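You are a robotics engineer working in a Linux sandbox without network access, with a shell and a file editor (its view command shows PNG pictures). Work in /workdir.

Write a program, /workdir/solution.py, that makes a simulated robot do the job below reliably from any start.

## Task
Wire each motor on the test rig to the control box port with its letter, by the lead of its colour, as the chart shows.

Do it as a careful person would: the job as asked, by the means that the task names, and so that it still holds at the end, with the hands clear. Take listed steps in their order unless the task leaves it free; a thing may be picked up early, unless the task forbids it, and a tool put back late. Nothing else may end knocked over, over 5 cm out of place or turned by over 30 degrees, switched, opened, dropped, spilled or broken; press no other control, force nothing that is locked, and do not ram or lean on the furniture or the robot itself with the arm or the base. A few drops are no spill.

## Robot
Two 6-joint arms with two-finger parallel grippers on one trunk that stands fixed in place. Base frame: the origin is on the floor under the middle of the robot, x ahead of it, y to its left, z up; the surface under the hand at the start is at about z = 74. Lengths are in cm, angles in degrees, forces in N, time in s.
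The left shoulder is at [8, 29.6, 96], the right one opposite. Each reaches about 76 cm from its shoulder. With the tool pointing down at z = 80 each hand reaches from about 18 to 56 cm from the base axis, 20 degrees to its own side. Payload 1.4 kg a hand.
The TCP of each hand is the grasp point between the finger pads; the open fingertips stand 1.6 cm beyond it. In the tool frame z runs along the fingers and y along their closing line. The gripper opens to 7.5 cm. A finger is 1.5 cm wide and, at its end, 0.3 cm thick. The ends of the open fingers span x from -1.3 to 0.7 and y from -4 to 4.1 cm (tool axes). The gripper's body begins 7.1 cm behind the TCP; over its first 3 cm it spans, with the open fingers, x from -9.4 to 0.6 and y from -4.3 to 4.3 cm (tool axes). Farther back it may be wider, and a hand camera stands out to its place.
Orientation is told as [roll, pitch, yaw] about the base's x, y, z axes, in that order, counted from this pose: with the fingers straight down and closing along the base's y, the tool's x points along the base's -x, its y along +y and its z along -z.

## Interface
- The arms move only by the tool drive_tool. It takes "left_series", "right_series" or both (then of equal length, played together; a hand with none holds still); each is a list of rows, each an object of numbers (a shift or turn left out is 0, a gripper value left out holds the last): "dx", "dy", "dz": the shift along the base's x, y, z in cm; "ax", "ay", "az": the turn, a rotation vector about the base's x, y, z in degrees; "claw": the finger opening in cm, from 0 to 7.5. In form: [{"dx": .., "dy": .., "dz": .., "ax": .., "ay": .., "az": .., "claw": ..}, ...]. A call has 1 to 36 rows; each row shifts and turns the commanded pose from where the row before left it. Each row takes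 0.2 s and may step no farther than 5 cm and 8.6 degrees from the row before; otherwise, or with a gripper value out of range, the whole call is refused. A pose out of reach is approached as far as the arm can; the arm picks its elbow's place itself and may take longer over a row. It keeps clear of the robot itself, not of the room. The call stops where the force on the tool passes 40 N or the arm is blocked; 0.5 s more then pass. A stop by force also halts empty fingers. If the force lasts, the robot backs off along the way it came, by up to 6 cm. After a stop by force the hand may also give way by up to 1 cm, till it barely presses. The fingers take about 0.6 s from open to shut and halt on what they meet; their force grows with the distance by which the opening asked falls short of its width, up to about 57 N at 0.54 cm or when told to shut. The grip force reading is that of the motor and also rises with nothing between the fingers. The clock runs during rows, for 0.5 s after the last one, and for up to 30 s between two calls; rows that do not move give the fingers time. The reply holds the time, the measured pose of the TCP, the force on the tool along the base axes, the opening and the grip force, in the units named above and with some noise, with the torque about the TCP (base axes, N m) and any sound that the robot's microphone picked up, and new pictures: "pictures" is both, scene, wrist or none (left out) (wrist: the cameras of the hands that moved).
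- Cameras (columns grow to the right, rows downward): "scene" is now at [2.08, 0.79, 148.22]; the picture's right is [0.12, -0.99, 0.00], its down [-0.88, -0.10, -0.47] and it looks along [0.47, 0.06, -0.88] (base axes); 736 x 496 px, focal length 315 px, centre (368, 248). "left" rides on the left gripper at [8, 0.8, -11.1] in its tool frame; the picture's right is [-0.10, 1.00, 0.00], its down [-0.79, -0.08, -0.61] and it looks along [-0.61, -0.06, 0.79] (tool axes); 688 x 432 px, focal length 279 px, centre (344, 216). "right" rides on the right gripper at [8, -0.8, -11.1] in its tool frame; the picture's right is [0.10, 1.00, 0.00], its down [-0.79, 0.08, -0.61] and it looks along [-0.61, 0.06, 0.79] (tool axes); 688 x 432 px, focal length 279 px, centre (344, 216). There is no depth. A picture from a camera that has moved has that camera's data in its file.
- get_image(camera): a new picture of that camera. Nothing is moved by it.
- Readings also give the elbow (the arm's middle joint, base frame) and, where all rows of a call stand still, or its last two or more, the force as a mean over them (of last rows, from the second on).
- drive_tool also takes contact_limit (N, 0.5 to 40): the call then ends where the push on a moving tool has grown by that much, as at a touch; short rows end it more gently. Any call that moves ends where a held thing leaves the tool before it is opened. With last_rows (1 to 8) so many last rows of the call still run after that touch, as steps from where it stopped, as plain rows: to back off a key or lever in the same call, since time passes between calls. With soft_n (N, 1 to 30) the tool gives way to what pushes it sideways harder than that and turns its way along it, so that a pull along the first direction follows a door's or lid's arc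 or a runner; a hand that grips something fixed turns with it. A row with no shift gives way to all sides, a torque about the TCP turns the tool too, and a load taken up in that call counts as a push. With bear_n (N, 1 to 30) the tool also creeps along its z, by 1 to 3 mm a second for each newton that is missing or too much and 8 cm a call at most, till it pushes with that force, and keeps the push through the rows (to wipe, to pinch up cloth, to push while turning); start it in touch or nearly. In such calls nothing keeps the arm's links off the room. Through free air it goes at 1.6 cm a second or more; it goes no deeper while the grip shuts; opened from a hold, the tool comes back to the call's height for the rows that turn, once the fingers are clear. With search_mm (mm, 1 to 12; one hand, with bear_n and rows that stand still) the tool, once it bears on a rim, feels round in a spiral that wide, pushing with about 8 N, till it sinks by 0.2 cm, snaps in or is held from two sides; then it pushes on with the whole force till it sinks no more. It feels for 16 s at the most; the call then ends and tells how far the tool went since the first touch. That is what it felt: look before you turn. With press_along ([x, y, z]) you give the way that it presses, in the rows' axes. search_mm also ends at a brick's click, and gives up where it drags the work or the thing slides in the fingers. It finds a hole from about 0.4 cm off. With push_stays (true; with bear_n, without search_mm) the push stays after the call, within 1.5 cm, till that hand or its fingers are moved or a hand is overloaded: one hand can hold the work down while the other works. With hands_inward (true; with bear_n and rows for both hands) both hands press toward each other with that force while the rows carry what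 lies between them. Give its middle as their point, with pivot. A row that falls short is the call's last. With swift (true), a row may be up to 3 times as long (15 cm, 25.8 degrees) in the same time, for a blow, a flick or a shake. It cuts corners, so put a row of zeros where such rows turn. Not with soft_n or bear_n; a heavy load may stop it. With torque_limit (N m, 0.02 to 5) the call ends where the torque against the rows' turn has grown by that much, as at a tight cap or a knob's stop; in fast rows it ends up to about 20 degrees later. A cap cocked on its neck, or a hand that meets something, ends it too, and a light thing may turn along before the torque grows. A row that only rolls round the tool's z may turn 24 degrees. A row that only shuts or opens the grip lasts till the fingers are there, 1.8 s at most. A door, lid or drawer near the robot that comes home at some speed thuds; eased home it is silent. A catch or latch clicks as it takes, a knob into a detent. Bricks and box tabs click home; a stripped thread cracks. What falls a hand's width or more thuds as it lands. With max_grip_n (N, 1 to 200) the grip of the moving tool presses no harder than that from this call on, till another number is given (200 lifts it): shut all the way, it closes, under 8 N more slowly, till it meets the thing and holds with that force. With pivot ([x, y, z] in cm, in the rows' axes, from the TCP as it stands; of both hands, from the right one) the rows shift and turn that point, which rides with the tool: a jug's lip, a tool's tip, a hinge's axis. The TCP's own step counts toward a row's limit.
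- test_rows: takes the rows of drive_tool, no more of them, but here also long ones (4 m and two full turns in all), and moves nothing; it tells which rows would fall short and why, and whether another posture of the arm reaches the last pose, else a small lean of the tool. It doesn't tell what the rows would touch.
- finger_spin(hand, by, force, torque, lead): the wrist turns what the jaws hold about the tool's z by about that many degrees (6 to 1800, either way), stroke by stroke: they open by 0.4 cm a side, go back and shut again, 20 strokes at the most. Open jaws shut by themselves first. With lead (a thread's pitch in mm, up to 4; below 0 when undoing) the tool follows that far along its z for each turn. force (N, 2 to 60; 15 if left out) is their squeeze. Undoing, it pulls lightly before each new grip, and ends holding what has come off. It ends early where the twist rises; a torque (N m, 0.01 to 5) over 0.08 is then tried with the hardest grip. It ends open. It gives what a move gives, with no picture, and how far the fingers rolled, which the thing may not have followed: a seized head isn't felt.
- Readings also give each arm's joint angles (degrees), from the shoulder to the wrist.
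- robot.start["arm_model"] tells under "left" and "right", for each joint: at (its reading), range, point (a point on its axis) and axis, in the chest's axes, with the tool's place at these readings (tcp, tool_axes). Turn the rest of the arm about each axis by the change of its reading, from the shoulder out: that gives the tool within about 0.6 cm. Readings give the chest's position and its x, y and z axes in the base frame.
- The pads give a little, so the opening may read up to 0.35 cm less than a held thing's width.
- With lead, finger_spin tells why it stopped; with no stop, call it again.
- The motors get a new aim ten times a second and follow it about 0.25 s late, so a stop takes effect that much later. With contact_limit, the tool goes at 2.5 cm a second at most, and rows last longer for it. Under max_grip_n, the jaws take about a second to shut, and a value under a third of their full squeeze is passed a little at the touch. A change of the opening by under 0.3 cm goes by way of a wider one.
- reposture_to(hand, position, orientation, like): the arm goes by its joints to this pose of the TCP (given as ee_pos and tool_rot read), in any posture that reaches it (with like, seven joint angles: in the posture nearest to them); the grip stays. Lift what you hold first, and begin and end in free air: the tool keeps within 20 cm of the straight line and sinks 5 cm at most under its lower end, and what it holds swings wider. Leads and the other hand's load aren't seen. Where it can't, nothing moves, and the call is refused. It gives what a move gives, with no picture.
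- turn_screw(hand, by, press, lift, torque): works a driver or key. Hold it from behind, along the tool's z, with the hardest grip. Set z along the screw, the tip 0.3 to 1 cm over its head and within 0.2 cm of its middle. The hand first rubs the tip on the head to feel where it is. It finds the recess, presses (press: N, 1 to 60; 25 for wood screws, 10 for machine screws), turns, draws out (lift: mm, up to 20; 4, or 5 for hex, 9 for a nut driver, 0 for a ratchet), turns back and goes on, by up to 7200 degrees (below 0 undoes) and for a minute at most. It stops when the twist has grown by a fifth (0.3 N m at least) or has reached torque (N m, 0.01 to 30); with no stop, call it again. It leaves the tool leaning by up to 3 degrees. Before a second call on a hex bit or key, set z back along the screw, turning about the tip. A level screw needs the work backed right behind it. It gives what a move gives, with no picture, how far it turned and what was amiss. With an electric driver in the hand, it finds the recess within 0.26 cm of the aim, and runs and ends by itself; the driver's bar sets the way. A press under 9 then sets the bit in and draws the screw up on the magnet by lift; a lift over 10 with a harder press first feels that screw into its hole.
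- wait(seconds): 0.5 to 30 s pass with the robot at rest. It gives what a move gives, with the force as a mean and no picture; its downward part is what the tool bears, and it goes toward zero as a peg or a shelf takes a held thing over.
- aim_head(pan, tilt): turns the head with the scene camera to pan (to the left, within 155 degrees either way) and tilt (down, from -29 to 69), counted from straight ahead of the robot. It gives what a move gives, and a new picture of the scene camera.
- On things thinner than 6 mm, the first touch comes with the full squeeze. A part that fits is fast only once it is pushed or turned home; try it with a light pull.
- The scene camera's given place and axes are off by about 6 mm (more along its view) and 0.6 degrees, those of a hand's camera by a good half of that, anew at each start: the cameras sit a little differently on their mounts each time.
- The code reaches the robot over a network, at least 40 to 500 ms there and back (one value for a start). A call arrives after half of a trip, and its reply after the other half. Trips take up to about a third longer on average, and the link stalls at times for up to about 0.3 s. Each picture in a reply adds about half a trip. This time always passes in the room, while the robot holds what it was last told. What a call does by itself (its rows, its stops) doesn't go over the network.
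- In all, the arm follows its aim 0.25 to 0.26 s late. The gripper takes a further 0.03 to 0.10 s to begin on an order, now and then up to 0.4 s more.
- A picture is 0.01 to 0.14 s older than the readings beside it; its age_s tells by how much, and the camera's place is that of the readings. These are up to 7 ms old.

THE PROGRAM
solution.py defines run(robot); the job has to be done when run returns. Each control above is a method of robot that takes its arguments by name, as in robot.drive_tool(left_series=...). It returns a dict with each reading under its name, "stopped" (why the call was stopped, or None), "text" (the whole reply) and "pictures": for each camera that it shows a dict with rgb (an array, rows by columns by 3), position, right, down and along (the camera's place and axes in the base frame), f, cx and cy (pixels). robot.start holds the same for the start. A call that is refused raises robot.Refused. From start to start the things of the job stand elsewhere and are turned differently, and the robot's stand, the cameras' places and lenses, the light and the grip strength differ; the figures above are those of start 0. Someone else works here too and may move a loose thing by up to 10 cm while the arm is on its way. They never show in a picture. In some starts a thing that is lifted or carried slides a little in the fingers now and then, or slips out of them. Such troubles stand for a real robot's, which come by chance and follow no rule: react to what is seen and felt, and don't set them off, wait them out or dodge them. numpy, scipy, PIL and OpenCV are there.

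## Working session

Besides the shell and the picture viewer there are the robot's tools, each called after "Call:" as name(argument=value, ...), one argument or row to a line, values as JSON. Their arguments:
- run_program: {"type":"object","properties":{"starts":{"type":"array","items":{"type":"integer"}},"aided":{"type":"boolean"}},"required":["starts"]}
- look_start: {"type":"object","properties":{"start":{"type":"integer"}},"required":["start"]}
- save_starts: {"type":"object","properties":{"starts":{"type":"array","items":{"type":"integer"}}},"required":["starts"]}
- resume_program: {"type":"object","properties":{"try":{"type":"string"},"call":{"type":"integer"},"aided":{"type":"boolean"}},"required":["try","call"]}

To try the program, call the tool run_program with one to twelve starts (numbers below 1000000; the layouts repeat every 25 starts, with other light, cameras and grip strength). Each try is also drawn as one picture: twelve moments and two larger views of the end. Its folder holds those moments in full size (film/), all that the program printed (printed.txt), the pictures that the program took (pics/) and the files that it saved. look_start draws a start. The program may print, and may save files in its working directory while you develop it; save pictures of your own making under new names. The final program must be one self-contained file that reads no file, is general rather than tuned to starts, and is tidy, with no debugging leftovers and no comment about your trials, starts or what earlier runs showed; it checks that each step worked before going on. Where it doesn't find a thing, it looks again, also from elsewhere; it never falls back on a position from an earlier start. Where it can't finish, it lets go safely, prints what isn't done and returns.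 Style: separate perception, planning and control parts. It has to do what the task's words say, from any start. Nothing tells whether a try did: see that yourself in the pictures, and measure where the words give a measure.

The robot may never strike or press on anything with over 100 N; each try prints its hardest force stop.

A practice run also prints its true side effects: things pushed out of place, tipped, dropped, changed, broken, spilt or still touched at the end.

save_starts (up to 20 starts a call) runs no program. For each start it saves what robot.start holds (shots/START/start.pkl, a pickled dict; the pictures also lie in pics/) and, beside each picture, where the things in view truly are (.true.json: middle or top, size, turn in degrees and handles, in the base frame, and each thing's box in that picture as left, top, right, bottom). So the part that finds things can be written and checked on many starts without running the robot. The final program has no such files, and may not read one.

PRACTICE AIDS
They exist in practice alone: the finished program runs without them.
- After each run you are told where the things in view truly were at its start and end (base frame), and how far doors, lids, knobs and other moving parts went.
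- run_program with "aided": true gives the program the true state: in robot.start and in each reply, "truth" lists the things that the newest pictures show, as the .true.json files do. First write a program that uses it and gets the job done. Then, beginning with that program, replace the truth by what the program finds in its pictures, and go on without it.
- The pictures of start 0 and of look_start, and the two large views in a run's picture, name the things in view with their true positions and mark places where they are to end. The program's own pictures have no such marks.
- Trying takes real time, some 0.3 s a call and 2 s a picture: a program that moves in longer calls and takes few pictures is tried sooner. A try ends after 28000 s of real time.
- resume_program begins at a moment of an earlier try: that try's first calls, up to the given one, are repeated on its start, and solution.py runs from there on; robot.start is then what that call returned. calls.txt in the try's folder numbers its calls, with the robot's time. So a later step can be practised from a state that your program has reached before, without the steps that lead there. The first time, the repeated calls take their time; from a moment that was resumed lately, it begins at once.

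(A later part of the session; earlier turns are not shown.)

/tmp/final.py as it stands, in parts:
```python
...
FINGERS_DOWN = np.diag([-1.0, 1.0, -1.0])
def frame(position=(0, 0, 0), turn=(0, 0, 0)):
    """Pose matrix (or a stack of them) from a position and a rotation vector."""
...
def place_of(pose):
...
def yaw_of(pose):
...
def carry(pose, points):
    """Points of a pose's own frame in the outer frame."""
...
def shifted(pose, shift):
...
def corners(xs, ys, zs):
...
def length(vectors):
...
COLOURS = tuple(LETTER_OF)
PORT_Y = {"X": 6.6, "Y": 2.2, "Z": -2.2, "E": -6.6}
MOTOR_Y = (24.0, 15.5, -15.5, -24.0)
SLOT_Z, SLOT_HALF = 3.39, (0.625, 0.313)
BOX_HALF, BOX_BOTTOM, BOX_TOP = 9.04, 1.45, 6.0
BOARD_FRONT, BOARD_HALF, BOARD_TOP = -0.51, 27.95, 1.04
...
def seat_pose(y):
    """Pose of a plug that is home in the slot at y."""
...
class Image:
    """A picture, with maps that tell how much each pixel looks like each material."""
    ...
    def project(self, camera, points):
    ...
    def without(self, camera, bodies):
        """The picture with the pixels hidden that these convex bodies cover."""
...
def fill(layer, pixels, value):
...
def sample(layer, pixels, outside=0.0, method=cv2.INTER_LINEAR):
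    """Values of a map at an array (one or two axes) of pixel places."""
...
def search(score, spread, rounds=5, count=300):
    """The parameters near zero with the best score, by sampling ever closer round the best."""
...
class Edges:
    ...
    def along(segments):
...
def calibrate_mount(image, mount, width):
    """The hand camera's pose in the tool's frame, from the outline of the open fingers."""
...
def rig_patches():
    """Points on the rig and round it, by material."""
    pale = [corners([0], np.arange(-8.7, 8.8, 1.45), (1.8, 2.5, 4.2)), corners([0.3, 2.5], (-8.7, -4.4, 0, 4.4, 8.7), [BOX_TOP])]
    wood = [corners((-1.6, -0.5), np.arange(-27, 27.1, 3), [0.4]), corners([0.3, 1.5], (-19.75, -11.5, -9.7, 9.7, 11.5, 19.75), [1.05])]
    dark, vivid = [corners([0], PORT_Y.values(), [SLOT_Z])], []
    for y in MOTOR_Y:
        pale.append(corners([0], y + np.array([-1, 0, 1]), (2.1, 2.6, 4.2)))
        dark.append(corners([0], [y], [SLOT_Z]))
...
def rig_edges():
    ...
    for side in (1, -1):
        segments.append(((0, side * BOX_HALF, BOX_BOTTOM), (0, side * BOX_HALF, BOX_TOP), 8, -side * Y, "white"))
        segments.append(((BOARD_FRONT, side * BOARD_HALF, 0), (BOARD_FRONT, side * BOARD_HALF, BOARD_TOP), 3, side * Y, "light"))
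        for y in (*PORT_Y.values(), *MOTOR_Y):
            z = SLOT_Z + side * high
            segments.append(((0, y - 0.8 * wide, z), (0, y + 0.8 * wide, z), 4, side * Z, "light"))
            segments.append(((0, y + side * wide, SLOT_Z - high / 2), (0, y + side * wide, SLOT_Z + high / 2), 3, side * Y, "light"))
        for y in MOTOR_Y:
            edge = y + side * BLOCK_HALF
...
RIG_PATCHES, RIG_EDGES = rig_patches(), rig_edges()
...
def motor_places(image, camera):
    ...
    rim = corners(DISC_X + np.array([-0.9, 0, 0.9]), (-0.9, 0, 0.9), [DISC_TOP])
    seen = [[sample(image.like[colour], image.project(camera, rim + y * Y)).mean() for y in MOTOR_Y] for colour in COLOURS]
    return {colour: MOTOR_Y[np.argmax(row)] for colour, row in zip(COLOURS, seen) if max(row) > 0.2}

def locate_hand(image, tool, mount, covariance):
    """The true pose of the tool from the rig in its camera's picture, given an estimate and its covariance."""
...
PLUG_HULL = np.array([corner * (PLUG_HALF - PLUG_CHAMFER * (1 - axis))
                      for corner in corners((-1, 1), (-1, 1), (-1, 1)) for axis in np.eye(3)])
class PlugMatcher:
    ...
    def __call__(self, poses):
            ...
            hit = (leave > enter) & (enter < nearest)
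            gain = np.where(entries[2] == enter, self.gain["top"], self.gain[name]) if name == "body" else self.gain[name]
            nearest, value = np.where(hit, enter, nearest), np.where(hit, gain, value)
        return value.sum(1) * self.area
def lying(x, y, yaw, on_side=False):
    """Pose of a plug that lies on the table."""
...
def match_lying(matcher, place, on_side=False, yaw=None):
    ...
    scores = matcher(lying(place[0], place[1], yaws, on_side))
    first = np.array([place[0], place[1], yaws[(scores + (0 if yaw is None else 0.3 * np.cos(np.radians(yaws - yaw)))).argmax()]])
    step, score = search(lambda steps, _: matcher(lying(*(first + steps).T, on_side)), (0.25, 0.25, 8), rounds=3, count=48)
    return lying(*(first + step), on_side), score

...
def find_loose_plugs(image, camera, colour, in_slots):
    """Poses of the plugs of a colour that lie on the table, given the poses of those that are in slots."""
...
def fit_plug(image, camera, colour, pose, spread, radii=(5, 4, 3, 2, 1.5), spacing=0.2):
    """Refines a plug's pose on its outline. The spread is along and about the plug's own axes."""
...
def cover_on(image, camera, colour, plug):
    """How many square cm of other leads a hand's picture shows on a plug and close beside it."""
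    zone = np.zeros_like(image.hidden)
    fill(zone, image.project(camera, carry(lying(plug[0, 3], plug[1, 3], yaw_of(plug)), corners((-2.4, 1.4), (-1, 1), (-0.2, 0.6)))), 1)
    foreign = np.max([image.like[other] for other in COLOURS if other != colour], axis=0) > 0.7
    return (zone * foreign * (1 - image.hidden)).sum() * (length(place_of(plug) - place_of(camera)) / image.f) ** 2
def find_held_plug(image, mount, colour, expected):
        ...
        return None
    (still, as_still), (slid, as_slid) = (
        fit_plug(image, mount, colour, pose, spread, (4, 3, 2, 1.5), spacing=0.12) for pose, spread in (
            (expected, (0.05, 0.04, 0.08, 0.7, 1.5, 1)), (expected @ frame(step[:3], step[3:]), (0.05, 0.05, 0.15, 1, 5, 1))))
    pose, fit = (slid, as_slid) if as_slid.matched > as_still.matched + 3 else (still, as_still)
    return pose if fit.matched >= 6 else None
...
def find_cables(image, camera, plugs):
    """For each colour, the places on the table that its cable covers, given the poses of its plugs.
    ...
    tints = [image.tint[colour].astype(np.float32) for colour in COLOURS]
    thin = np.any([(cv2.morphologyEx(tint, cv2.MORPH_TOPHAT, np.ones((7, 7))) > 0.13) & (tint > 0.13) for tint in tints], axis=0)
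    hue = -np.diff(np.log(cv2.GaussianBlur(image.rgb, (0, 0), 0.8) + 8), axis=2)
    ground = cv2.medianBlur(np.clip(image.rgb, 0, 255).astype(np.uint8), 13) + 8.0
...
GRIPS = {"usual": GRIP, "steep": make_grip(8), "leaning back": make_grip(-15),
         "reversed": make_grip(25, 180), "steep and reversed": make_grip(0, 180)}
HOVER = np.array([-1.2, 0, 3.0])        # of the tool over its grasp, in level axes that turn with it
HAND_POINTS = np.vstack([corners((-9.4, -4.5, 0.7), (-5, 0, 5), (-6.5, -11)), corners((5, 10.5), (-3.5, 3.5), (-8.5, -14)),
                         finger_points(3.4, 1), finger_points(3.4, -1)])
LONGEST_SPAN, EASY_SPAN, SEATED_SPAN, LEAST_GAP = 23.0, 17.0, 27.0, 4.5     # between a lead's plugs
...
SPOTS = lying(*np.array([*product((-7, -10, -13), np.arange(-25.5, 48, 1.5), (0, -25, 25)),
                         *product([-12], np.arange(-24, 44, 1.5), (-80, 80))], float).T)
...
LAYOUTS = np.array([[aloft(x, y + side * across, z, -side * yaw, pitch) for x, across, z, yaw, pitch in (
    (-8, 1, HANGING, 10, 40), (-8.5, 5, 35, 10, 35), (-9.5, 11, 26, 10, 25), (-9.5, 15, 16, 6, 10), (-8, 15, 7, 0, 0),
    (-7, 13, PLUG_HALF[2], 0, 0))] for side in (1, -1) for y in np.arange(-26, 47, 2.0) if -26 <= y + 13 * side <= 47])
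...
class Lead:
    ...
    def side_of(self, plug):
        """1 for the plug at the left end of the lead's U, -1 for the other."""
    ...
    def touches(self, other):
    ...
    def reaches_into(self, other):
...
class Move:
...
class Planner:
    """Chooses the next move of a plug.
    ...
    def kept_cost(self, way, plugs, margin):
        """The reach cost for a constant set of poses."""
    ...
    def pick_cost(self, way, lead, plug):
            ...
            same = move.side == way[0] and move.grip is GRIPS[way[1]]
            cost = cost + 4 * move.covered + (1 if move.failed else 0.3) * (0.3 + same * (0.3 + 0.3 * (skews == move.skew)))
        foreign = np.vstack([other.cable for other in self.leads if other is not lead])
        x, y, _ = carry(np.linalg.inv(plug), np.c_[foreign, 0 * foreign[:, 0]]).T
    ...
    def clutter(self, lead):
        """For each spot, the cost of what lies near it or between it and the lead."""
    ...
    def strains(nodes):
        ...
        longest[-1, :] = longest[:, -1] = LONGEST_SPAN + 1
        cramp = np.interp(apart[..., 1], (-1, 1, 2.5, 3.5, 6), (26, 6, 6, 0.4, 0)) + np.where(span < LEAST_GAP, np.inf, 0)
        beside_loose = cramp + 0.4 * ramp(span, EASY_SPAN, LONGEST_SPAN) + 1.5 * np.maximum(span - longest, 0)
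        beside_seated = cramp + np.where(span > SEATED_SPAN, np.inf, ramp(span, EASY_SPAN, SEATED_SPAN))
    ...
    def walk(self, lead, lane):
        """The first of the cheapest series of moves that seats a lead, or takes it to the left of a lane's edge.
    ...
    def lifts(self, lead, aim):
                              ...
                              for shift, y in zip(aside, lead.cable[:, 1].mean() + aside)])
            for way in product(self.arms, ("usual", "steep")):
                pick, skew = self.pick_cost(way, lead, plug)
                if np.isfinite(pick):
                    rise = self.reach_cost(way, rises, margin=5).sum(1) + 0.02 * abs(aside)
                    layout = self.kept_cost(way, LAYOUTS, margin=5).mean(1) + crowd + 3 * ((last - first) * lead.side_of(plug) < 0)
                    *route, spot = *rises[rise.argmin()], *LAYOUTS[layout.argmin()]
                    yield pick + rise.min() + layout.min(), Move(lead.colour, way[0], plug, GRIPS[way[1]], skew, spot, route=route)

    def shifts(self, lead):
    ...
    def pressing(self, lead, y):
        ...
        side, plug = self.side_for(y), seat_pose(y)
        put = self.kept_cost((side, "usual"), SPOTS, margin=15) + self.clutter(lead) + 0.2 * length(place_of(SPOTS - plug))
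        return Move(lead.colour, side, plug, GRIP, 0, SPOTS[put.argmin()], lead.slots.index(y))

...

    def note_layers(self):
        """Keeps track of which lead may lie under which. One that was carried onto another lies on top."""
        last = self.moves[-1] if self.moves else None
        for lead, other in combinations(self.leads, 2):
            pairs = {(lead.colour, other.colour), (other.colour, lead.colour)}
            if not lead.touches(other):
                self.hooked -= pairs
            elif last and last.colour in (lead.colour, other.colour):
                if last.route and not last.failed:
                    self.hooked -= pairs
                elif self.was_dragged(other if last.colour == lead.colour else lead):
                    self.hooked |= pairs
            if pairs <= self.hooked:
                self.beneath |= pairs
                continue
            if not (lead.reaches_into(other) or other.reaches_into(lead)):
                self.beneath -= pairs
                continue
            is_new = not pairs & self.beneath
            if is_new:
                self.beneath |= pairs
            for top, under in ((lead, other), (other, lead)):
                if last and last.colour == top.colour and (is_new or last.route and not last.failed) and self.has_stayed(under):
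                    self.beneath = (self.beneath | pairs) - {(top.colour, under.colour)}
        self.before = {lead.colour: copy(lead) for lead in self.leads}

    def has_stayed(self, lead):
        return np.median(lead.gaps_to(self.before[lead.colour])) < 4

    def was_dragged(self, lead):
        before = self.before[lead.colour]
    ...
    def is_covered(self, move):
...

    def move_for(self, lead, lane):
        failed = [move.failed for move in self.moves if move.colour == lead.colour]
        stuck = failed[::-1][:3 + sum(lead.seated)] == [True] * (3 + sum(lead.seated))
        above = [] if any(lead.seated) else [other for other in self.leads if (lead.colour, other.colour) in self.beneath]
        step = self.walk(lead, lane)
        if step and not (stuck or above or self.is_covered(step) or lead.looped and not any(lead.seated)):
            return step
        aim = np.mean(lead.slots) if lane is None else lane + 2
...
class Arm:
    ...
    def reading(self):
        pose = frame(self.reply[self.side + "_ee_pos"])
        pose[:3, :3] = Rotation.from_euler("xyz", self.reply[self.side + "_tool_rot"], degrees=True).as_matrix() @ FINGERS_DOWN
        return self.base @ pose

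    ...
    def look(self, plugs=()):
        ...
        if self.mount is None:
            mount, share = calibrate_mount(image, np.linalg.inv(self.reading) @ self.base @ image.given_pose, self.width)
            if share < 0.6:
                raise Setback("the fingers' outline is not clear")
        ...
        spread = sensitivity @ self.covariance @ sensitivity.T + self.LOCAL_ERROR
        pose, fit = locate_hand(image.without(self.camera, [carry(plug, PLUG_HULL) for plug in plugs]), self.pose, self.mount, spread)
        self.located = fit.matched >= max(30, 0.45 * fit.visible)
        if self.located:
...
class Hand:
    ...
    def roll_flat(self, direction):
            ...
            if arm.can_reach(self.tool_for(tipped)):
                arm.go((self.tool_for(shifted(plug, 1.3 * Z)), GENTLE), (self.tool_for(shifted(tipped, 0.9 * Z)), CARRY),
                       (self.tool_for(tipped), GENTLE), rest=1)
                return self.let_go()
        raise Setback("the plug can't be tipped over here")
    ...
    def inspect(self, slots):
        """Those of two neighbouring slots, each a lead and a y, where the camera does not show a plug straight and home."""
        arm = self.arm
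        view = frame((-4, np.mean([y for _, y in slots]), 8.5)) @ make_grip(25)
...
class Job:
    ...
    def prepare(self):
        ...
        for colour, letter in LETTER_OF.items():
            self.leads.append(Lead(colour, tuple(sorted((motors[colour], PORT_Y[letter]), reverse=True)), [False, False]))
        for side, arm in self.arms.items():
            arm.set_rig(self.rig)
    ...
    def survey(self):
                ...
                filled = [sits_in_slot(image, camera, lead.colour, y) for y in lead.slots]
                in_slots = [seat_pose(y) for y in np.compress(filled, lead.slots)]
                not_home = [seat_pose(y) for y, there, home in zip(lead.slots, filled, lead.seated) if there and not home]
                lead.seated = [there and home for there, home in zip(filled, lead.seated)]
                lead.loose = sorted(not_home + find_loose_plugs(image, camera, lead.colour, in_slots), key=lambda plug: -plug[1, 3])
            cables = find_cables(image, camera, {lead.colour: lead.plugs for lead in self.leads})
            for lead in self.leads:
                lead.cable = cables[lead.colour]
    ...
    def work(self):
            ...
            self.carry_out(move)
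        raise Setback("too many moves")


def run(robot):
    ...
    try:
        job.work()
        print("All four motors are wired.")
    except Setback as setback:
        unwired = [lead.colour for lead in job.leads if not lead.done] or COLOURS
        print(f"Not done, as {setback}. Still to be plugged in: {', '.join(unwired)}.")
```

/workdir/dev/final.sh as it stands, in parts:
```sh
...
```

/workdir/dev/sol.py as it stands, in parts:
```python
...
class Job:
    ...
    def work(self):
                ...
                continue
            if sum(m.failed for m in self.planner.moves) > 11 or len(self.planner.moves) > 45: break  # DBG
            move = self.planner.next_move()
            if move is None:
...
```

```bash
cd /workdir/dev && cp sol.py sol_before_tidy.py && python - <<'EOF'
from sub import sub
sub('../src/b_perception.py',[
("""    pale = [corners([0], np.arange(-8.7, 8.8, 1.45), (1.8, 2.5, 4.2)), corners([0.3, 2.5], (-8.7, -4.4, 0, 4.4, 8.7), [BOX_TOP])]
    wood = [corners((-1.6, -0.5), np.arange(-27, 27.1, 3), [0.4]), corners([0.3, 1.5], (-19.75, -11.5, -9.7, 9.7, 11.5, 19.75), [1.05])]
""","""    pale = [corners([0], np.arange(-8.7, 8.8, 1.45), (1.8, 2.5, 4.2)),
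            corners([0.3, 2.5], (-8.7, -4.4, 0, 4.4, 8.7), [BOX_TOP])]
    wood = [corners((-1.6, -0.5), np.arange(-27, 27.1, 3), [0.4]),
            corners([0.3, 1.5], (-19.75, -11.5, -9.7, 9.7, 11.5, 19.75), [1.05])]
"""),
("""        segments.append(((0, side * BOX_HALF, BOX_BOTTOM), (0, side * BOX_HALF, BOX_TOP), 8, -side * Y, "white"))
        segments.append(((BOARD_FRONT, side * BOARD_HALF, 0), (BOARD_FRONT, side * BOARD_HALF, BOARD_TOP), 3, side * Y, "light"))
        for y in (*PORT_Y.values(), *MOTOR_Y):
            z = SLOT_Z + side * high
            segments.append(((0, y - 0.8 * wide, z), (0, y + 0.8 * wide, z), 4, side * Z, "light"))
            segments.append(((0, y + side * wide, SLOT_Z - high / 2), (0, y + side * wide, SLOT_Z + high / 2), 3, side * Y, "light"))
""","""        box, board = side * BOX_HALF, side * BOARD_HALF
        segments.append(((0, box, BOX_BOTTOM), (0, box, BOX_TOP), 8, -side * Y, "white"))
        segments.append(((BOARD_FRONT, board, 0), (BOARD_FRONT, board, BOARD_TOP), 3, side * Y, "light"))
        for y in (*PORT_Y.values(), *MOTOR_Y):
            edge, z = y + side * wide, SLOT_Z + side * high
            segments.append(((0, y - 0.8 * wide, z), (0, y + 0.8 * wide, z), 4, side * Z, "light"))
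            segments.append(((0, edge, SLOT_Z - high / 2), (0, edge, SLOT_Z + high / 2), 3, side * Y, "light"))
"""),
("""    seen = [[sample(image.like[colour], image.project(camera, rim + y * Y)).mean() for y in MOTOR_Y] for colour in COLOURS]
""","""    discs = [image.project(camera, rim + y * Y) for y in MOTOR_Y]
    seen = [[sample(image.like[colour], disc).mean() for disc in discs] for colour in COLOURS]
"""),
("""            gain = np.where(entries[2] == enter, self.gain["top"], self.gain[name]) if name == "body" else self.gain[name]
""","""            gain = self.gain[name]
            if name == "body":
                gain = np.where(entries[2] == enter, self.gain["top"], gain)
"""),
("""    first = np.array([place[0], place[1], yaws[(scores + (0 if yaw is None else 0.3 * np.cos(np.radians(yaws - yaw)))).argmax()]])
    step, score = search(lambda steps, _: matcher(lying(*(first + steps).T, on_side)), (0.25, 0.25, 8), rounds=3, count=48)
""","""    if yaw is not None:
        scores = scores + 0.3 * np.cos(np.radians(yaws - yaw))
    first = np.array([place[0], place[1], yaws[scores.argmax()]])
    step, score = search(lambda steps, _: matcher(lying(*(first + steps).T, on_side)), (0.25, 0.25, 8),
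                         rounds=3, count=48)
"""),
("""    zone = np.zeros_like(image.hidden)
    fill(zone, image.project(camera, carry(lying(plug[0, 3], plug[1, 3], yaw_of(plug)), corners((-2.4, 1.4), (-1, 1), (-0.2, 0.6)))), 1)
""","""    zone, flat = np.zeros_like(image.hidden), lying(plug[0, 3], plug[1, 3], yaw_of(plug))
    fill(zone, image.project(camera, carry(flat, corners((-2.4, 1.4), (-1, 1), (-0.2, 0.6)))), 1)
"""),
("""    (still, as_still), (slid, as_slid) = (
        fit_plug(image, mount, colour, pose, spread, (4, 3, 2, 1.5), spacing=0.12) for pose, spread in (
            (expected, (0.05, 0.04, 0.08, 0.7, 1.5, 1)), (expected @ frame(step[:3], step[3:]), (0.05, 0.05, 0.15, 1, 5, 1))))
""","""    guesses = ((expected, (0.05, 0.04, 0.08, 0.7, 1.5, 1)),
               (expected @ frame(step[:3], step[3:]), (0.05, 0.05, 0.15, 1, 5, 1)))
    (still, as_still), (slid, as_slid) = (
        fit_plug(image, mount, colour, pose, spread, (4, 3, 2, 1.5), spacing=0.12) for pose, spread in guesses)
"""),
("""    thin = np.any([(cv2.morphologyEx(tint, cv2.MORPH_TOPHAT, np.ones((7, 7))) > 0.13) & (tint > 0.13) for tint in tints], axis=0)
""","""    ridges = [np.minimum(tint, cv2.morphologyEx(tint, cv2.MORPH_TOPHAT, np.ones((7, 7)))) for tint in tints]
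    thin = np.max(ridges, axis=0) > 0.13
"""),
])
sub('../src/c_planning.py',[
("""HAND_POINTS = np.vstack([corners((-9.4, -4.5, 0.7), (-5, 0, 5), (-6.5, -11)), corners((5, 10.5), (-3.5, 3.5), (-8.5, -14)),
""","""HAND_POINTS = np.vstack([corners((-9.4, -4.5, 0.7), (-5, 0, 5), (-6.5, -11)),       # gripper, camera and fingers
                         corners((5, 10.5), (-3.5, 3.5), (-8.5, -14)),
"""),
("""            cost = cost + 4 * move.covered + (1 if move.failed else 0.3) * (0.3 + same * (0.3 + 0.3 * (skews == move.skew)))
""","""            likeness = 0.3 + same * (0.3 + 0.3 * (skews == move.skew))
            cost = cost + likeness * (1 if move.failed else 0.3) + 4 * move.covered
"""),
("""        cramp = np.interp(apart[..., 1], (-1, 1, 2.5, 3.5, 6), (26, 6, 6, 0.4, 0)) + np.where(span < LEAST_GAP, np.inf, 0)
""","""        crossing = np.interp(apart[..., 1], (-1, 1, 2.5, 3.5, 6), (26, 6, 6, 0.4, 0))
        cramp = np.where(span < LEAST_GAP, np.inf, crossing)
"""),
("""                    layout = self.kept_cost(way, LAYOUTS, margin=5).mean(1) + crowd + 3 * ((last - first) * lead.side_of(plug) < 0)
                    *route, spot = *rises[rise.argmin()], *LAYOUTS[layout.argmin()]
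                    yield pick + rise.min() + layout.min(), Move(lead.colour, way[0], plug, GRIPS[way[1]], skew, spot, route=route)
""","""                    layout = self.kept_cost(way, LAYOUTS, margin=5).mean(1) + crowd + 3 * twisted
                    *route, spot = *rises[rise.argmin()], *LAYOUTS[layout.argmin()]
                    move = Move(lead.colour, way[0], plug, GRIPS[way[1]], skew, spot, route=route)
                    yield pick + rise.min() + layout.min(), move
"""),
("""            for way in product(self.arms, ("usual", "steep")):
""","""            twisted = (last - first) * lead.side_of(plug) < 0
            for way in product(self.arms, ("usual", "steep")):
"""),
("""        put = self.kept_cost((side, "usual"), SPOTS, margin=15) + self.clutter(lead) + 0.2 * length(place_of(SPOTS - plug))
""","""        away = length(place_of(SPOTS - plug))
        put = self.kept_cost((side, "usual"), SPOTS, margin=15) + self.clutter(lead) + 0.2 * away
"""),
("""        above = [] if any(lead.seated) else [other for other in self.leads if (lead.colour, other.colour) in self.beneath]
        step = self.walk(lead, lane)
        if step and not (stuck or above or self.is_covered(step) or lead.looped and not any(lead.seated)):
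""","""        free = not any(lead.seated)
        above = [other for other in self.leads if free and (lead.colour, other.colour) in self.beneath]
        step = self.walk(lead, lane)
        if step and not (stuck or above or self.is_covered(step) or free and lead.looped):
"""),
("""    def move_for(self, lead, lane):
""","""    def move_for(self, lead, lane):
        \"\"\"The next step of a lead's walk or, where something is in its way, a lift of it or of what lies on it.\"\"\"
"""),
])
s=open('../src/c_planning.py').read()
a=s.index("    def note_layers(self):");b=s.index("    def has_stayed(self, lead):")
s=s[:a]+'''    def note_layers(self):
        """Keeps track of which lead may lie under which."""
        for lead, other in combinations(self.leads, 2):
            if self.moves and self.moves[-1].colour == other.colour:
                lead, other = other, lead
            self.note_pair(lead, other)
        self.before = {lead.colour: copy(lead) for lead in self.leads}
        DBG('plan layers', sorted(a[0] + '<' + b[0] for a, b in self.beneath))  # DBG

    def note_pair(self, lead, other):
        """A lead that was carried onto another lies on top, unless it has dragged that one along."""
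        pairs = {(lead.colour, other.colour), (other.colour, lead.colour)}
        moved = bool(self.moves) and self.moves[-1].colour == lead.colour
        lifted = moved and self.moves[-1].route and not self.moves[-1].failed
        if lifted or not lead.touches(other):
            self.hooked -= pairs
        elif moved and self.was_dragged(other):
            self.hooked |= pairs

        is_new = not pairs & self.beneath
        if pairs <= self.hooked:
            self.beneath |= pairs
        elif not (lead.reaches_into(other) or other.reaches_into(lead)):
            self.beneath -= pairs
        elif moved and (is_new or lifted) and self.has_stayed(other):
            self.beneath = (self.beneath - pairs) | {(other.colour, lead.colour)}
        elif is_new:
            self.beneath |= pairs

'''+s[b:]
open('../src/c_planning.py','w').write(s)
sub('../src/d_control.py',[
("""        pose[:3, :3] = Rotation.from_euler("xyz", self.reply[self.side + "_tool_rot"], degrees=True).as_matrix() @ FINGERS_DOWN
""","""        turn = Rotation.from_euler("xyz", self.reply[self.side + "_tool_rot"], degrees=True)
        pose[:3, :3] = turn.as_matrix() @ FINGERS_DOWN
"""),
("""            mount, share = calibrate_mount(image, np.linalg.inv(self.reading) @ self.base @ image.given_pose, self.width)
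""","""            given = np.linalg.inv(self.reading) @ self.base @ image.given_pose
            mount, share = calibrate_mount(image, given, self.width)
"""),
("""        pose, fit = locate_hand(image.without(self.camera, [carry(plug, PLUG_HULL) for plug in plugs]), self.pose, self.mount, spread)
""","""        bare = image.without(self.camera, [carry(plug, PLUG_HULL) for plug in plugs])
        pose, fit = locate_hand(bare, self.pose, self.mount, spread)
"""),
("""                arm.go((self.tool_for(shifted(plug, 1.3 * Z)), GENTLE), (self.tool_for(shifted(tipped, 0.9 * Z)), CARRY),
                       (self.tool_for(tipped), GENTLE), rest=1)
""","""                legs = (shifted(plug, 1.3 * Z), GENTLE), (shifted(tipped, 0.9 * Z), CARRY), (tipped, GENTLE)
                arm.go(*((self.tool_for(pose), speed) for pose, speed in legs), rest=1)
"""),
("""        \"\"\"Those of two neighbouring slots, each a lead and a y, where the camera does not show a plug straight and home.\"\"\"
""","""        \"\"\"Those of two neighbouring slots, each a lead and a y, whose plug is not seen straight and home.\"\"\"
"""),
("""            self.leads.append(Lead(colour, tuple(sorted((motors[colour], PORT_Y[letter]), reverse=True)), [False, False]))
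""","""            slots = sorted((motors[colour], PORT_Y[letter]), reverse=True)
            self.leads.append(Lead(colour, tuple(slots), [False, False]))
"""),
("""                in_slots = [seat_pose(y) for y in np.compress(filled, lead.slots)]
                not_home = [seat_pose(y) for y, there, home in zip(lead.slots, filled, lead.seated) if there and not home]
                lead.seated = [there and home for there, home in zip(filled, lead.seated)]
                lead.loose = sorted(not_home + find_loose_plugs(image, camera, lead.colour, in_slots), key=lambda plug: -plug[1, 3])
""","""                in_slots = [seat_pose(y) for y in np.compress(filled, lead.slots)]
                lead.seated = [there and home for there, home in zip(filled, lead.seated)]
                loose = [seat_pose(y) for y, there, home in zip(lead.slots, filled, lead.seated) if there and not home]
                loose += find_loose_plugs(image, camera, lead.colour, in_slots)
                lead.loose = sorted(loose, key=lambda plug: -plug[1, 3])
"""),
("""        raise Setback("too many moves")

""","""        raise Setback("too many moves were needed")

    def stand_down(self):
        \"\"\"Opens both hands and takes them away.\"\"\"
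        for hand in self.hands.values():
            with suppress(Setback):
                hand.let_go()
                hand.arm.park()

    def left_undone(self):
        unwired = [colour for colour in COLOURS if not any(lead.done and lead.colour == colour for lead in self.leads)]
        return ", ".join(f"wiring the {colour} motor" for colour in unwired) or "the last check of the plugs"

"""),
("""        job.work()
        print("All four motors are wired.")
    except Setback as setback:
        unwired = [lead.colour for lead in job.leads if not lead.done] or COLOURS
        print(f"Not done, as {setback}. Still to be plugged in: {', '.join(unwired)}.")
""","""        job.work()
    except Setback as setback:
        job.stand_down()
        print(f"Stopped, as {setback}. Not done: {job.left_undone()}.")
    else:
        print("All four motors are wired.")
"""),
("""            if sum(m.failed for m in self.planner.moves) > 11 or len(self.planner.moves) > 45: break  # DBG
""",""),
])
EOF
sh build.sh; sh final.sh /tmp/final.py; awk 'length>120{print FNR": "length}' /tmp/final.py
cat > t31.py <<'EOF'
"""layer notes along recorded runs, old against new"""
from cache import *
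import sol_before_tidy as old
old.DBG=lambda *a:None
n=0
for d in sorted(glob.glob('../runs/01[79]*')+glob.glob('../runs/020*')):
    C=cached(d);P=[m.Planner({},[]) for m in(sol,old)]
    for c,f,cam,L,mv in C:
        for p,m in zip(P,(sol,old)):
            p.leads=[m.Lead(l.colour,l.slots,l.seated,l.loose,l.cable) for l in L];p.note_layers()
            if mv: p.moves.append(m.Move(mv.split()[1],'left',np.eye(4),None,0,None,route=[1] if 'lift' in mv else ()))
        n+=1
        if P[0].beneath!=P[1].beneath: print(d,c,P[0].beneath^P[1].beneath)
    im=Image(load(C[3][1]));pl={l.colour:l.plugs for l in C[3][3]}
    a,b=find_cables(im,C[3][2],pl),old.find_cables(im,C[3][2],pl);assert all(np.array_equal(a[k],b[k]) for k in a)
print(n,all(np.array_equal(np.array(x[:2]),np.array(y[:2])) for x,y in zip(RIG_EDGES,old.RIG_EDGES)))
EOF
python t31.py; cd ..; sh dev/build.sh solution.py; cp solution.py dev/sol_023.py
```

```text
697 True
```

Call:
run_program(
  starts=[302,306,307,310,311,313,314,318,319,320,321,322],
)

```text
start 302: the program ran to its end; ended at 729 s after 294 calls; force stops 0; side effects: none; picture: runs/023_start302/film.png
truly, at the start (base frame, cm): blue motor lead middle [27.3, 21.0, 74.3]; blue plug middle [38.9, 20.6, 74.6], turned -107.0 degrees; blue plug middle [37.2, 14.9, 74.6], turned -107.0 degrees; yellow motor lead middle [30.8, -0.2, 74.3]; yellow plug middle [41.8, 3.7, 74.6], turned -85.0 degrees; yellow plug middle [42.2, -2.3, 74.6], turned -86.0 degrees; green motor lead middle [32.9, -12.8, 74.3]; green plug middle [42.7, -6.3, 74.6], turned -71.0 degrees; green plug middle [44.6, -12.0, 74.6], turned -71.0 degrees; red motor lead middle [33.7, -26.4, 74.3]; red plug middle [44.5, -21.9, 74.6], turned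 -82.0 degrees; red plug middle [45.3, -27.8, 74.6], turned -82.0 degrees
truly, at the end (base frame, cm): blue motor lead middle [41.2, -15.0, 76.1]; blue plug middle [51.2, -4.2, 77.4], turned -90.0 degrees; blue plug middle [51.2, -26.0, 77.4], turned -90.0 degrees; yellow motor lead middle [40.1, -13.1, 75.7]; yellow plug middle [51.2, -8.6, 77.5], turned -90.0 degrees; yellow plug middle [51.2, -17.5, 77.4], turned -90.0 degrees; green motor lead middle [41.3, 11.0, 75.7]; green plug middle [51.2, 22.0, 77.4], turned -90.0 degrees; green plug middle [51.2, 0.2, 77.4], turned -90.0 degrees; red motor lead middle [40.1, 9.0, 75.7]; red plug middle [51.2, 13.5, 77.4], turned -90.0 degrees; red plug middle [51.2, 4.6, 77.4], turned -90.0 degrees
All four motors are wired.

start 306: the program ran to its end; ended at 679 s after 269 calls; force stops 0; side effects: none; picture: runs/023_start306/film.png
truly, at the start (base frame, cm): blue motor lead middle [25.1, 19.0, 74.3]; blue plug middle [36.6, 21.3, 74.6], turned -93.0 degrees; blue plug middle [36.2, 15.3, 74.6], turned -93.0 degrees; yellow motor lead middle [36.2, 7.9, 74.3]; yellow plug middle [47.6, 5.5, 74.6], turned -117.0 degrees; yellow plug middle [44.9, 0.2, 74.6], turned -117.0 degrees; green motor lead middle [35.4, -3.3, 74.3]; green plug middle [46.6, -6.3, 74.6], turned -120.0 degrees; green plug middle [43.7, -11.5, 74.6], turned -120.0 degrees; red motor lead middle [28.2, -23.5, 74.3]; red plug middle [39.6, -21.1, 74.6], turned -93.0 degrees; red plug middle [39.3, -27.1, 74.6], turned -93.0 degrees; wiring chart middle [71.4, -6.3, 83.8], turned -86.0 degrees
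truly, at the end (base frame, cm): blue motor lead middle [41.2, -15.0, 76.1]; blue plug middle [51.2, -4.2, 77.4], turned -90.0 degrees; blue plug middle [51.2, -26.0, 77.4], turned -90.0 degrees; yellow motor lead middle [40.1, -13.3, 75.7]; yellow plug middle [51.2, -8.6, 77.4], turned -90.0 degrees; yellow plug middle [51.2, -17.5, 77.4], turned -90.0 degrees; green motor lead middle [41.3, 11.1, 75.7]; green plug middle [51.2, 22.0, 77.4], turned -90.0 degrees; green plug middle [51.2, 0.2, 77.4], turned -90.0 degrees; red motor lead middle [40.1, 8.9, 75.8]; red plug middle [51.2, 13.5, 77.4], turned -90.0 degrees; red plug middle [51.2, 4.6, 77.4], turned -90.0 degrees
All four motors are wired.

start 307: the program ran to its end; ended at 705 s after 269 calls; force stops 0; side effects: none; picture: runs/023_start307/film.png
truly, at the start (base frame, cm): blue motor lead middle [34.3, 13.0, 74.3]; blue plug middle [45.9, 14.2, 74.6], turned -99.0 degrees; blue plug middle [45.0, 8.2, 74.6], turned -99.0 degrees; yellow motor lead middle [33.8, -4.4, 74.4]; yellow plug middle [44.9, -0.8, 74.6], turned -87.0 degrees; yellow plug middle [45.2, -6.9, 74.6], turned -88.0 degrees; green motor lead middle [29.8, -9.2, 74.4]; green plug middle [40.8, -13.2, 74.6], turned -122.0 degrees; green plug middle [37.4, -18.0, 74.6], turned -126.0 degrees; red motor lead middle [33.0, -23.6, 74.3]; red plug middle [44.7, -23.4, 74.6], turned -104.0 degrees; red plug middle [43.2, -29.2, 74.6], turned -104.0 degrees
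truly, at the end (base frame, cm): blue motor lead middle [41.2, -25.0, 76.2]; blue plug middle [51.2, -14.2, 77.4], turned -90.0 degrees; blue plug middle [51.2, -36.0, 77.4], turned -90.0 degrees; yellow motor lead middle [40.2, -23.5, 75.7]; yellow plug middle [51.2, -18.6, 77.4], turned -90.0 degrees; yellow plug middle [51.2, -27.5, 77.4], turned -90.0 degrees; green motor lead middle [41.3, 1.0, 75.7]; green plug middle [51.2, 12.0, 77.4], turned -89.0 degrees; green plug middle [51.2, -9.8, 77.4], turned -90.0 degrees; red motor lead middle [40.1, -1.1, 75.8]; red plug middle [51.2, 3.5, 77.4], turned -90.0 degrees; red plug middle [51.2, -5.4, 77.4], turned -90.0 degrees
All four motors are wired.

start 310: the program ran to its end; ended at 644 s after 284 calls; force stops 0; side effects: none; picture: runs/023_start310/film.png
truly, at the start (base frame, cm): blue motor lead middle [25.0, 11.6, 74.3]; blue plug middle [36.2, 14.8, 74.6], turned -89.0 degrees; blue plug middle [36.3, 8.8, 74.6], turned -89.0 degrees; yellow motor lead middle [28.4, -3.8, 74.3]; yellow plug middle [40.0, -2.1, 74.6], turned -96.0 degrees; yellow plug middle [39.3, -8.1, 74.6], turned -96.0 degrees; green motor lead middle [30.7, -17.1, 74.3]; green plug middle [42.2, -19.6, 74.6], turned -117.0 degrees; green plug middle [39.4, -24.9, 74.6], turned -117.0 degrees; red motor lead middle [31.2, -39.9, 74.3]; red plug middle [42.0, -35.3, 74.6], turned -82.0 degrees; red plug middle [42.8, -41.3, 74.6], turned -82.0 degrees; wiring chart middle [65.9, -12.4, 83.8], turned -88.0 degrees
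truly, at the end (base frame, cm): blue motor lead middle [36.2, -25.0, 76.2]; blue plug middle [46.2, -14.2, 77.4], turned -90.0 degrees; blue plug middle [46.2, -36.0, 77.4], turned -90.0 degrees; yellow motor lead middle [35.1, -22.9, 75.7]; yellow plug middle [46.2, -18.6, 77.4], turned -90.0 degrees; yellow plug middle [46.2, -27.5, 77.4], turned -91.0 degrees; green motor lead middle [36.3, 1.0, 75.7]; green plug middle [46.2, 12.0, 77.4], turned -89.0 degrees; green plug middle [46.2, -9.8, 77.4], turned -90.0 degrees; red motor lead middle [35.1, -1.1, 75.8]; red plug middle [46.2, 3.5, 77.4], turned -90.0 degrees; red plug middle [46.2, -5.4, 77.4], turned -91.0 degrees
All four motors are wired.

start 311: the program ran to its end; ended at 623 s after 257 calls; force stops 0; side effects: none; picture: runs/023_start311/film.png
truly, at the start (base frame, cm): blue motor lead middle [26.2, 15.2, 74.3]; blue plug middle [36.1, 21.5, 74.6], turned -71.0 degrees; blue plug middle [37.8, 15.9, 74.6], turned -74.0 degrees; yellow motor lead middle [26.8, 8.4, 74.4]; yellow plug middle [38.5, 10.2, 74.6], turned -93.0 degrees; yellow plug middle [37.5, 4.8, 74.6], turned -95.0 degrees; green motor lead middle [31.0, -1.8, 74.3]; green plug middle [42.0, -5.8, 74.6], turned -125.0 degrees; green plug middle [38.5, -10.7, 74.6], turned -125.0 degrees; red motor lead middle [26.0, -23.0, 74.3]; red plug middle [37.0, -19.1, 74.6], turned -86.0 degrees; red plug middle [37.4, -25.1, 74.6], turned -86.0 degrees; wiring chart middle [66.6, 4.2, 83.8], turned -89.0 degrees
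truly, at the end (base frame, cm): blue motor lead middle [36.2, -15.0, 76.2]; blue plug middle [46.2, -4.2, 77.4], turned -90.0 degrees; blue plug middle [46.2, -26.0, 77.4], turned -90.0 degrees; yellow motor lead middle [35.1, -13.1, 75.8]; yellow plug middle [46.2, -8.6, 77.4], turned -90.0 degrees; yellow plug middle [46.2, -17.5, 77.4], turned -90.0 degrees; green motor lead middle [36.3, 11.0, 75.7]; green plug middle [46.2, 22.0, 77.4], turned -90.0 degrees; green plug middle [46.2, 0.2, 77.4], turned -90.0 degrees; red motor lead middle [35.1, 8.9, 75.8]; red plug middle [46.2, 13.5, 77.4], turned -90.0 degrees; red plug middle [46.2, 4.6, 77.4], turned -90.0 degrees
All four motors are wired.

start 313: the program ran to its end; ended at 695 s after 282 calls; force stops 0; side effects: none; picture: runs/023_start313/film.png
truly, at the start (base frame, cm): blue motor lead middle [25.9, 15.6, 74.3]; blue plug middle [37.5, 14.5, 74.6], turned -110.0 degrees; blue plug middle [35.5, 8.9, 74.6], turned -110.0 degrees; yellow motor lead middle [36.5, 0.5, 74.3]; yellow plug middle [47.5, 4.4, 74.6], turned -85.0 degrees; yellow plug middle [48.0, -1.6, 74.6], turned -85.0 degrees; green motor lead middle [35.0, -13.1, 74.3]; green plug middle [46.7, -13.6, 74.6], turned -107.0 degrees; green plug middle [44.9, -19.4, 74.6], turned -107.0 degrees; red motor lead middle [34.6, -30.0, 74.3]; red plug middle [45.1, -25.0, 74.6], turned -80.0 degrees; red plug middle [46.2, -30.9, 74.6], turned -80.0 degrees; wiring chart middle [71.4, -10.3, 83.8], turned -87.0 degrees
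truly, at the end (base frame, cm): blue motor lead middle [41.2, -20.0, 76.2]; blue plug middle [51.2, -9.2, 77.4], turned -90.0 degrees; blue plug middle [51.2, -31.0, 77.4], turned -90.0 degrees; yellow motor lead middle [40.1, -18.2, 75.7]; yellow plug middle [51.2, -13.6, 77.4], turned -90.0 degrees; yellow plug middle [51.2, -22.5, 77.4], turned -90.0 degrees; green motor lead middle [41.3, 6.0, 75.7]; green plug middle [51.2, 17.0, 77.4], turned -90.0 degrees; green plug middle [51.2, -4.8, 77.4], turned -90.0 degrees; red motor lead middle [40.1, 3.8, 75.9]; red plug middle [51.2, 8.5, 77.4], turned -90.0 degrees; red plug middle [51.2, -0.4, 77.5], turned -90.0 degrees
All four motors are wired.

start 314: the program ran to its end; ended at 627 s after 247 calls; force stops 0; side effects: none; picture: runs/023_start314/film.png
truly, at the start (base frame, cm): blue motor lead middle [35.1, 21.6, 74.3]; blue plug middle [43.6, 29.7, 74.6], turned -61.0 degrees; blue plug middle [46.4, 24.4, 74.6], turned -62.0 degrees; yellow motor lead middle [29.2, 13.1, 74.3]; yellow plug middle [41.3, 12.1, 74.6], turned -103.0 degrees; yellow plug middle [39.1, 9.3, 74.6], turned -94.0 degrees; green motor lead middle [31.1, -5.7, 74.3]; green plug middle [42.4, -2.5, 74.6], turned -89.0 degrees; green plug middle [42.4, -8.5, 74.6], turned -89.0 degrees; red motor lead middle [28.3, -23.7, 74.3]; red plug middle [37.2, -16.1, 74.6], turned -64.0 degrees; red plug middle [39.8, -21.5, 74.6], turned -64.0 degrees
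truly, at the end (base frame, cm): blue motor lead middle [41.2, -10.0, 76.2]; blue plug middle [51.2, 0.8, 77.4], turned -90.0 degrees; blue plug middle [51.2, -21.0, 77.4], turned -91.0 degrees; yellow motor lead middle [40.1, -8.1, 75.7]; yellow plug middle [51.2, -3.6, 77.4], turned -90.0 degrees; yellow plug middle [51.2, -12.5, 77.4], turned -90.0 degrees; green motor lead middle [41.3, 16.0, 75.7]; green plug middle [51.2, 27.0, 77.4], turned -90.0 degrees; green plug middle [51.2, 5.2, 77.4], turned -90.0 degrees; red motor lead middle [40.1, 13.9, 75.7]; red plug middle [51.2, 18.5, 77.4], turned -90.0 degrees; red plug middle [51.2, 9.6, 77.4], turned -90.0 degrees
All four motors are wired.

start 318: the program ran to its end; ended at 694 s after 264 calls; force stops 0; side effects: none; picture: runs/023_start318/film.png
truly, at the start (base frame, cm): blue motor lead middle [30.1, 34.1, 74.3]; blue plug middle [41.8, 34.6, 74.6], turned -103.0 degrees; blue plug middle [40.5, 28.7, 74.6], turned -103.0 degrees; yellow motor lead middle [32.2, 12.3, 74.3]; yellow plug middle [43.0, 16.7, 74.6], turned -83.0 degrees; yellow plug middle [43.7, 10.7, 74.6], turned -83.0 degrees; green motor lead middle [29.0, 2.7, 74.4]; green plug middle [41.2, 5.0, 74.6], turned -89.0 degrees; green plug middle [39.2, -1.6, 75.0], turned -92.0 degrees; red motor lead middle [34.8, -3.1, 74.3]; red plug middle [46.3, -3.0, 74.6], turned -106.0 degrees; red plug middle [45.1, -8.9, 74.6], turned -103.0 degrees
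truly, at the end (base frame, cm): blue motor lead middle [41.2, -5.0, 76.1]; blue plug middle [51.2, 5.8, 77.4], turned -90.0 degrees; blue plug middle [51.2, -16.0, 77.4], turned -90.0 degrees; yellow motor lead middle [40.1, -3.1, 75.7]; yellow plug middle [51.2, 1.4, 77.4], turned -90.0 degrees; yellow plug middle [51.2, -7.5, 77.4], turned -90.0 degrees; green motor lead middle [41.3, 21.1, 75.7]; green plug middle [51.2, 32.0, 77.4], turned -90.0 degrees; green plug middle [51.2, 10.2, 77.4], turned -90.0 degrees; red motor lead middle [40.1, 18.9, 75.8]; red plug middle [51.2, 23.5, 77.4], turned -90.0 degrees; red plug middle [51.2, 14.6, 77.4], turned -90.0 degrees
All four motors are wired.

start 319: the program ran to its end; ended at 742 s after 336 calls; force stops 0; side effects: none; picture: runs/023_start319/film.png
truly, at the start (base frame, cm): blue motor lead middle [31.5, 26.3, 74.3]; blue plug middle [43.0, 28.5, 74.6], turned -94.0 degrees; blue plug middle [42.6, 22.5, 74.6], turned -94.0 degrees; yellow motor lead middle [27.1, 9.9, 74.3]; yellow plug middle [38.8, 10.0, 74.6], turned -105.0 degrees; yellow plug middle [37.3, 4.2, 74.6], turned -105.0 degrees; green motor lead middle [33.8, 8.2, 75.2]; green plug middle [44.9, 7.7, 74.6], turned -106.0 degrees; green plug middle [43.3, 1.9, 74.6], turned -106.0 degrees; red motor lead middle [33.3, -6.4, 74.3]; red plug middle [44.8, -7.8, 74.6], turned -112.0 degrees; red plug middle [42.6, -13.4, 74.6], turned -112.0 degrees
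truly, at the end (base frame, cm): blue motor lead middle [41.2, -10.0, 76.1]; blue plug middle [51.2, 0.8, 77.4], turned -90.0 degrees; blue plug middle [51.2, -21.0, 77.4], turned -91.0 degrees; yellow motor lead middle [40.1, -8.1, 75.7]; yellow plug middle [51.2, -3.6, 77.4], turned -90.0 degrees; yellow plug middle [51.2, -12.5, 77.4], turned -90.0 degrees; green motor lead middle [41.5, 16.2, 76.2]; green plug middle [51.2, 27.0, 77.4], turned -90.0 degrees; green plug middle [51.2, 5.2, 77.4], turned -90.0 degrees; red motor lead middle [40.1, 13.9, 75.9]; red plug middle [51.2, 18.5, 77.4], turned -90.0 degrees; red plug middle [51.2, 9.6, 77.4], turned -90.0 degrees
All four motors are wired.

start 320: the program ran to its end; ended at 692 s after 269 calls; force stops 0; side effects: none; picture: runs/023_start320/film.png
truly, at the start (base frame, cm): blue motor lead middle [29.2, 16.2, 74.3]; blue plug middle [40.5, 13.5, 74.6], turned -118.0 degrees; blue plug middle [37.7, 8.2, 74.6], turned -118.0 degrees; yellow motor lead middle [24.9, -4.9, 74.3]; yellow plug middle [33.9, 2.6, 74.6], turned -65.0 degrees; yellow plug middle [36.4, -2.8, 74.6], turned -65.0 degrees; green motor lead middle [24.7, -15.2, 74.3]; green plug middle [33.8, -7.8, 74.6], turned -66.0 degrees; green plug middle [36.2, -13.2, 74.6], turned -66.0 degrees; red motor lead middle [26.4, -28.9, 74.3]; red plug middle [35.4, -21.4, 74.6], turned -65.0 degrees; red plug middle [37.9, -26.9, 74.6], turned -65.0 degrees
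truly, at the end (base frame, cm): blue motor lead middle [36.2, -20.1, 76.1]; blue plug middle [46.2, -9.2, 77.4], turned -90.0 degrees; blue plug middle [46.2, -31.0, 77.4], turned -90.0 degrees; yellow motor lead middle [35.1, -18.0, 75.7]; yellow plug middle [46.2, -13.6, 77.4], turned -90.0 degrees; yellow plug middle [46.2, -22.5, 77.4], turned -90.0 degrees; green motor lead middle [36.3, 6.1, 75.7]; green plug middle [46.2, 17.0, 77.4], turned -90.0 degrees; green plug middle [46.2, -4.8, 77.4], turned -90.0 degrees; red motor lead middle [35.1, 3.8, 75.8]; red plug middle [46.2, 8.5, 77.4], turned -90.0 degrees; red plug middle [46.2, -0.4, 77.4], turned -90.0 degrees
All four motors are wired.

start 321: the program ran to its end; ended at 609 s after 250 calls; force stops 0; side effects: none; picture: runs/023_start321/film.png
truly, at the start (base frame, cm): blue motor lead middle [30.4, 25.1, 74.3]; blue plug middle [42.1, 25.2, 74.6], turned -104.0 degrees; blue plug middle [40.6, 19.4, 74.6], turned -104.0 degrees; yellow motor lead middle [35.4, 11.2, 74.3]; yellow plug middle [46.3, 15.3, 74.6], turned -84.0 degrees; yellow plug middle [46.9, 9.4, 74.6], turned -84.0 degrees; green motor lead middle [32.9, -11.3, 74.3]; green plug middle [43.5, -6.4, 74.6], turned -80.0 degrees; green plug middle [44.5, -12.3, 74.6], turned -80.0 degrees; red motor lead middle [27.7, -25.0, 74.3]; red plug middle [37.5, -18.7, 74.6], turned -72.0 degrees; red plug middle [39.3, -24.4, 74.6], turned -72.0 degrees; wiring chart middle [70.9, 4.5, 83.8], turned -92.0 degrees
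truly, at the end (base frame, cm): blue motor lead middle [41.2, -15.0, 76.1]; blue plug middle [51.2, -4.2, 77.4], turned -90.0 degrees; blue plug middle [51.2, -26.0, 77.4], turned -90.0 degrees; yellow motor lead middle [40.1, -13.2, 75.7]; yellow plug middle [51.2, -8.6, 77.4], turned -90.0 degrees; yellow plug middle [51.2, -17.5, 77.4], turned -90.0 degrees; green motor lead middle [41.3, 11.1, 75.7]; green plug middle [51.2, 22.0, 77.4], turned -90.0 degrees; green plug middle [51.2, 0.2, 77.4], turned -90.0 degrees; red motor lead middle [40.1, 8.8, 75.8]; red plug middle [51.2, 13.5, 77.4], turned -90.0 degrees; red plug middle [51.2, 4.6, 77.4], turned -90.0 degrees
All four motors are wired.

start 322: the program ran to its end; ended at 679 s after 279 calls; force stops 0; side effects: none; picture: runs/023_start322/film.png
truly, at the start (base frame, cm): blue motor lead middle [33.8, 14.5, 74.3]; blue plug middle [43.0, 21.1, 74.6], turned -70.0 degrees; blue plug middle [45.7, 15.7, 74.6], turned -73.0 degrees; yellow motor lead middle [32.7, 10.4, 74.5]; yellow plug middle [45.5, 8.5, 74.6], turned -107.0 degrees; yellow plug middle [40.3, 3.2, 74.6], turned -108.0 degrees; green motor lead middle [29.3, -20.8, 74.3]; green plug middle [38.1, -13.2, 74.6], turned -64.0 degrees; green plug middle [40.7, -18.6, 74.6], turned -64.0 degrees; red motor lead middle [34.5, -32.0, 74.3]; red plug middle [45.9, -29.7, 74.6], turned -94.0 degrees; red plug middle [45.5, -35.7, 74.6], turned -94.0 degrees
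truly, at the end (base frame, cm): blue motor lead middle [41.2, -20.0, 76.1]; blue plug middle [51.2, -9.2, 77.4], turned -90.0 degrees; blue plug middle [51.2, -31.0, 77.4], turned -90.0 degrees; yellow motor lead middle [40.1, -18.1, 75.7]; yellow plug middle [51.2, -13.6, 77.4], turned -90.0 degrees; yellow plug middle [51.2, -22.5, 77.4], turned -90.0 degrees; green motor lead middle [41.3, 6.0, 75.7]; green plug middle [51.2, 17.0, 77.4], turned -90.0 degrees; green plug middle [51.2, -4.8, 77.4], turned -90.0 degrees; red motor lead middle [40.1, 3.9, 75.8]; red plug middle [51.2, 8.5, 77.4], turned -90.0 degrees; red plug middle [51.2, -0.4, 77.4], turned -90.0 degrees
All four motors are wired.
```

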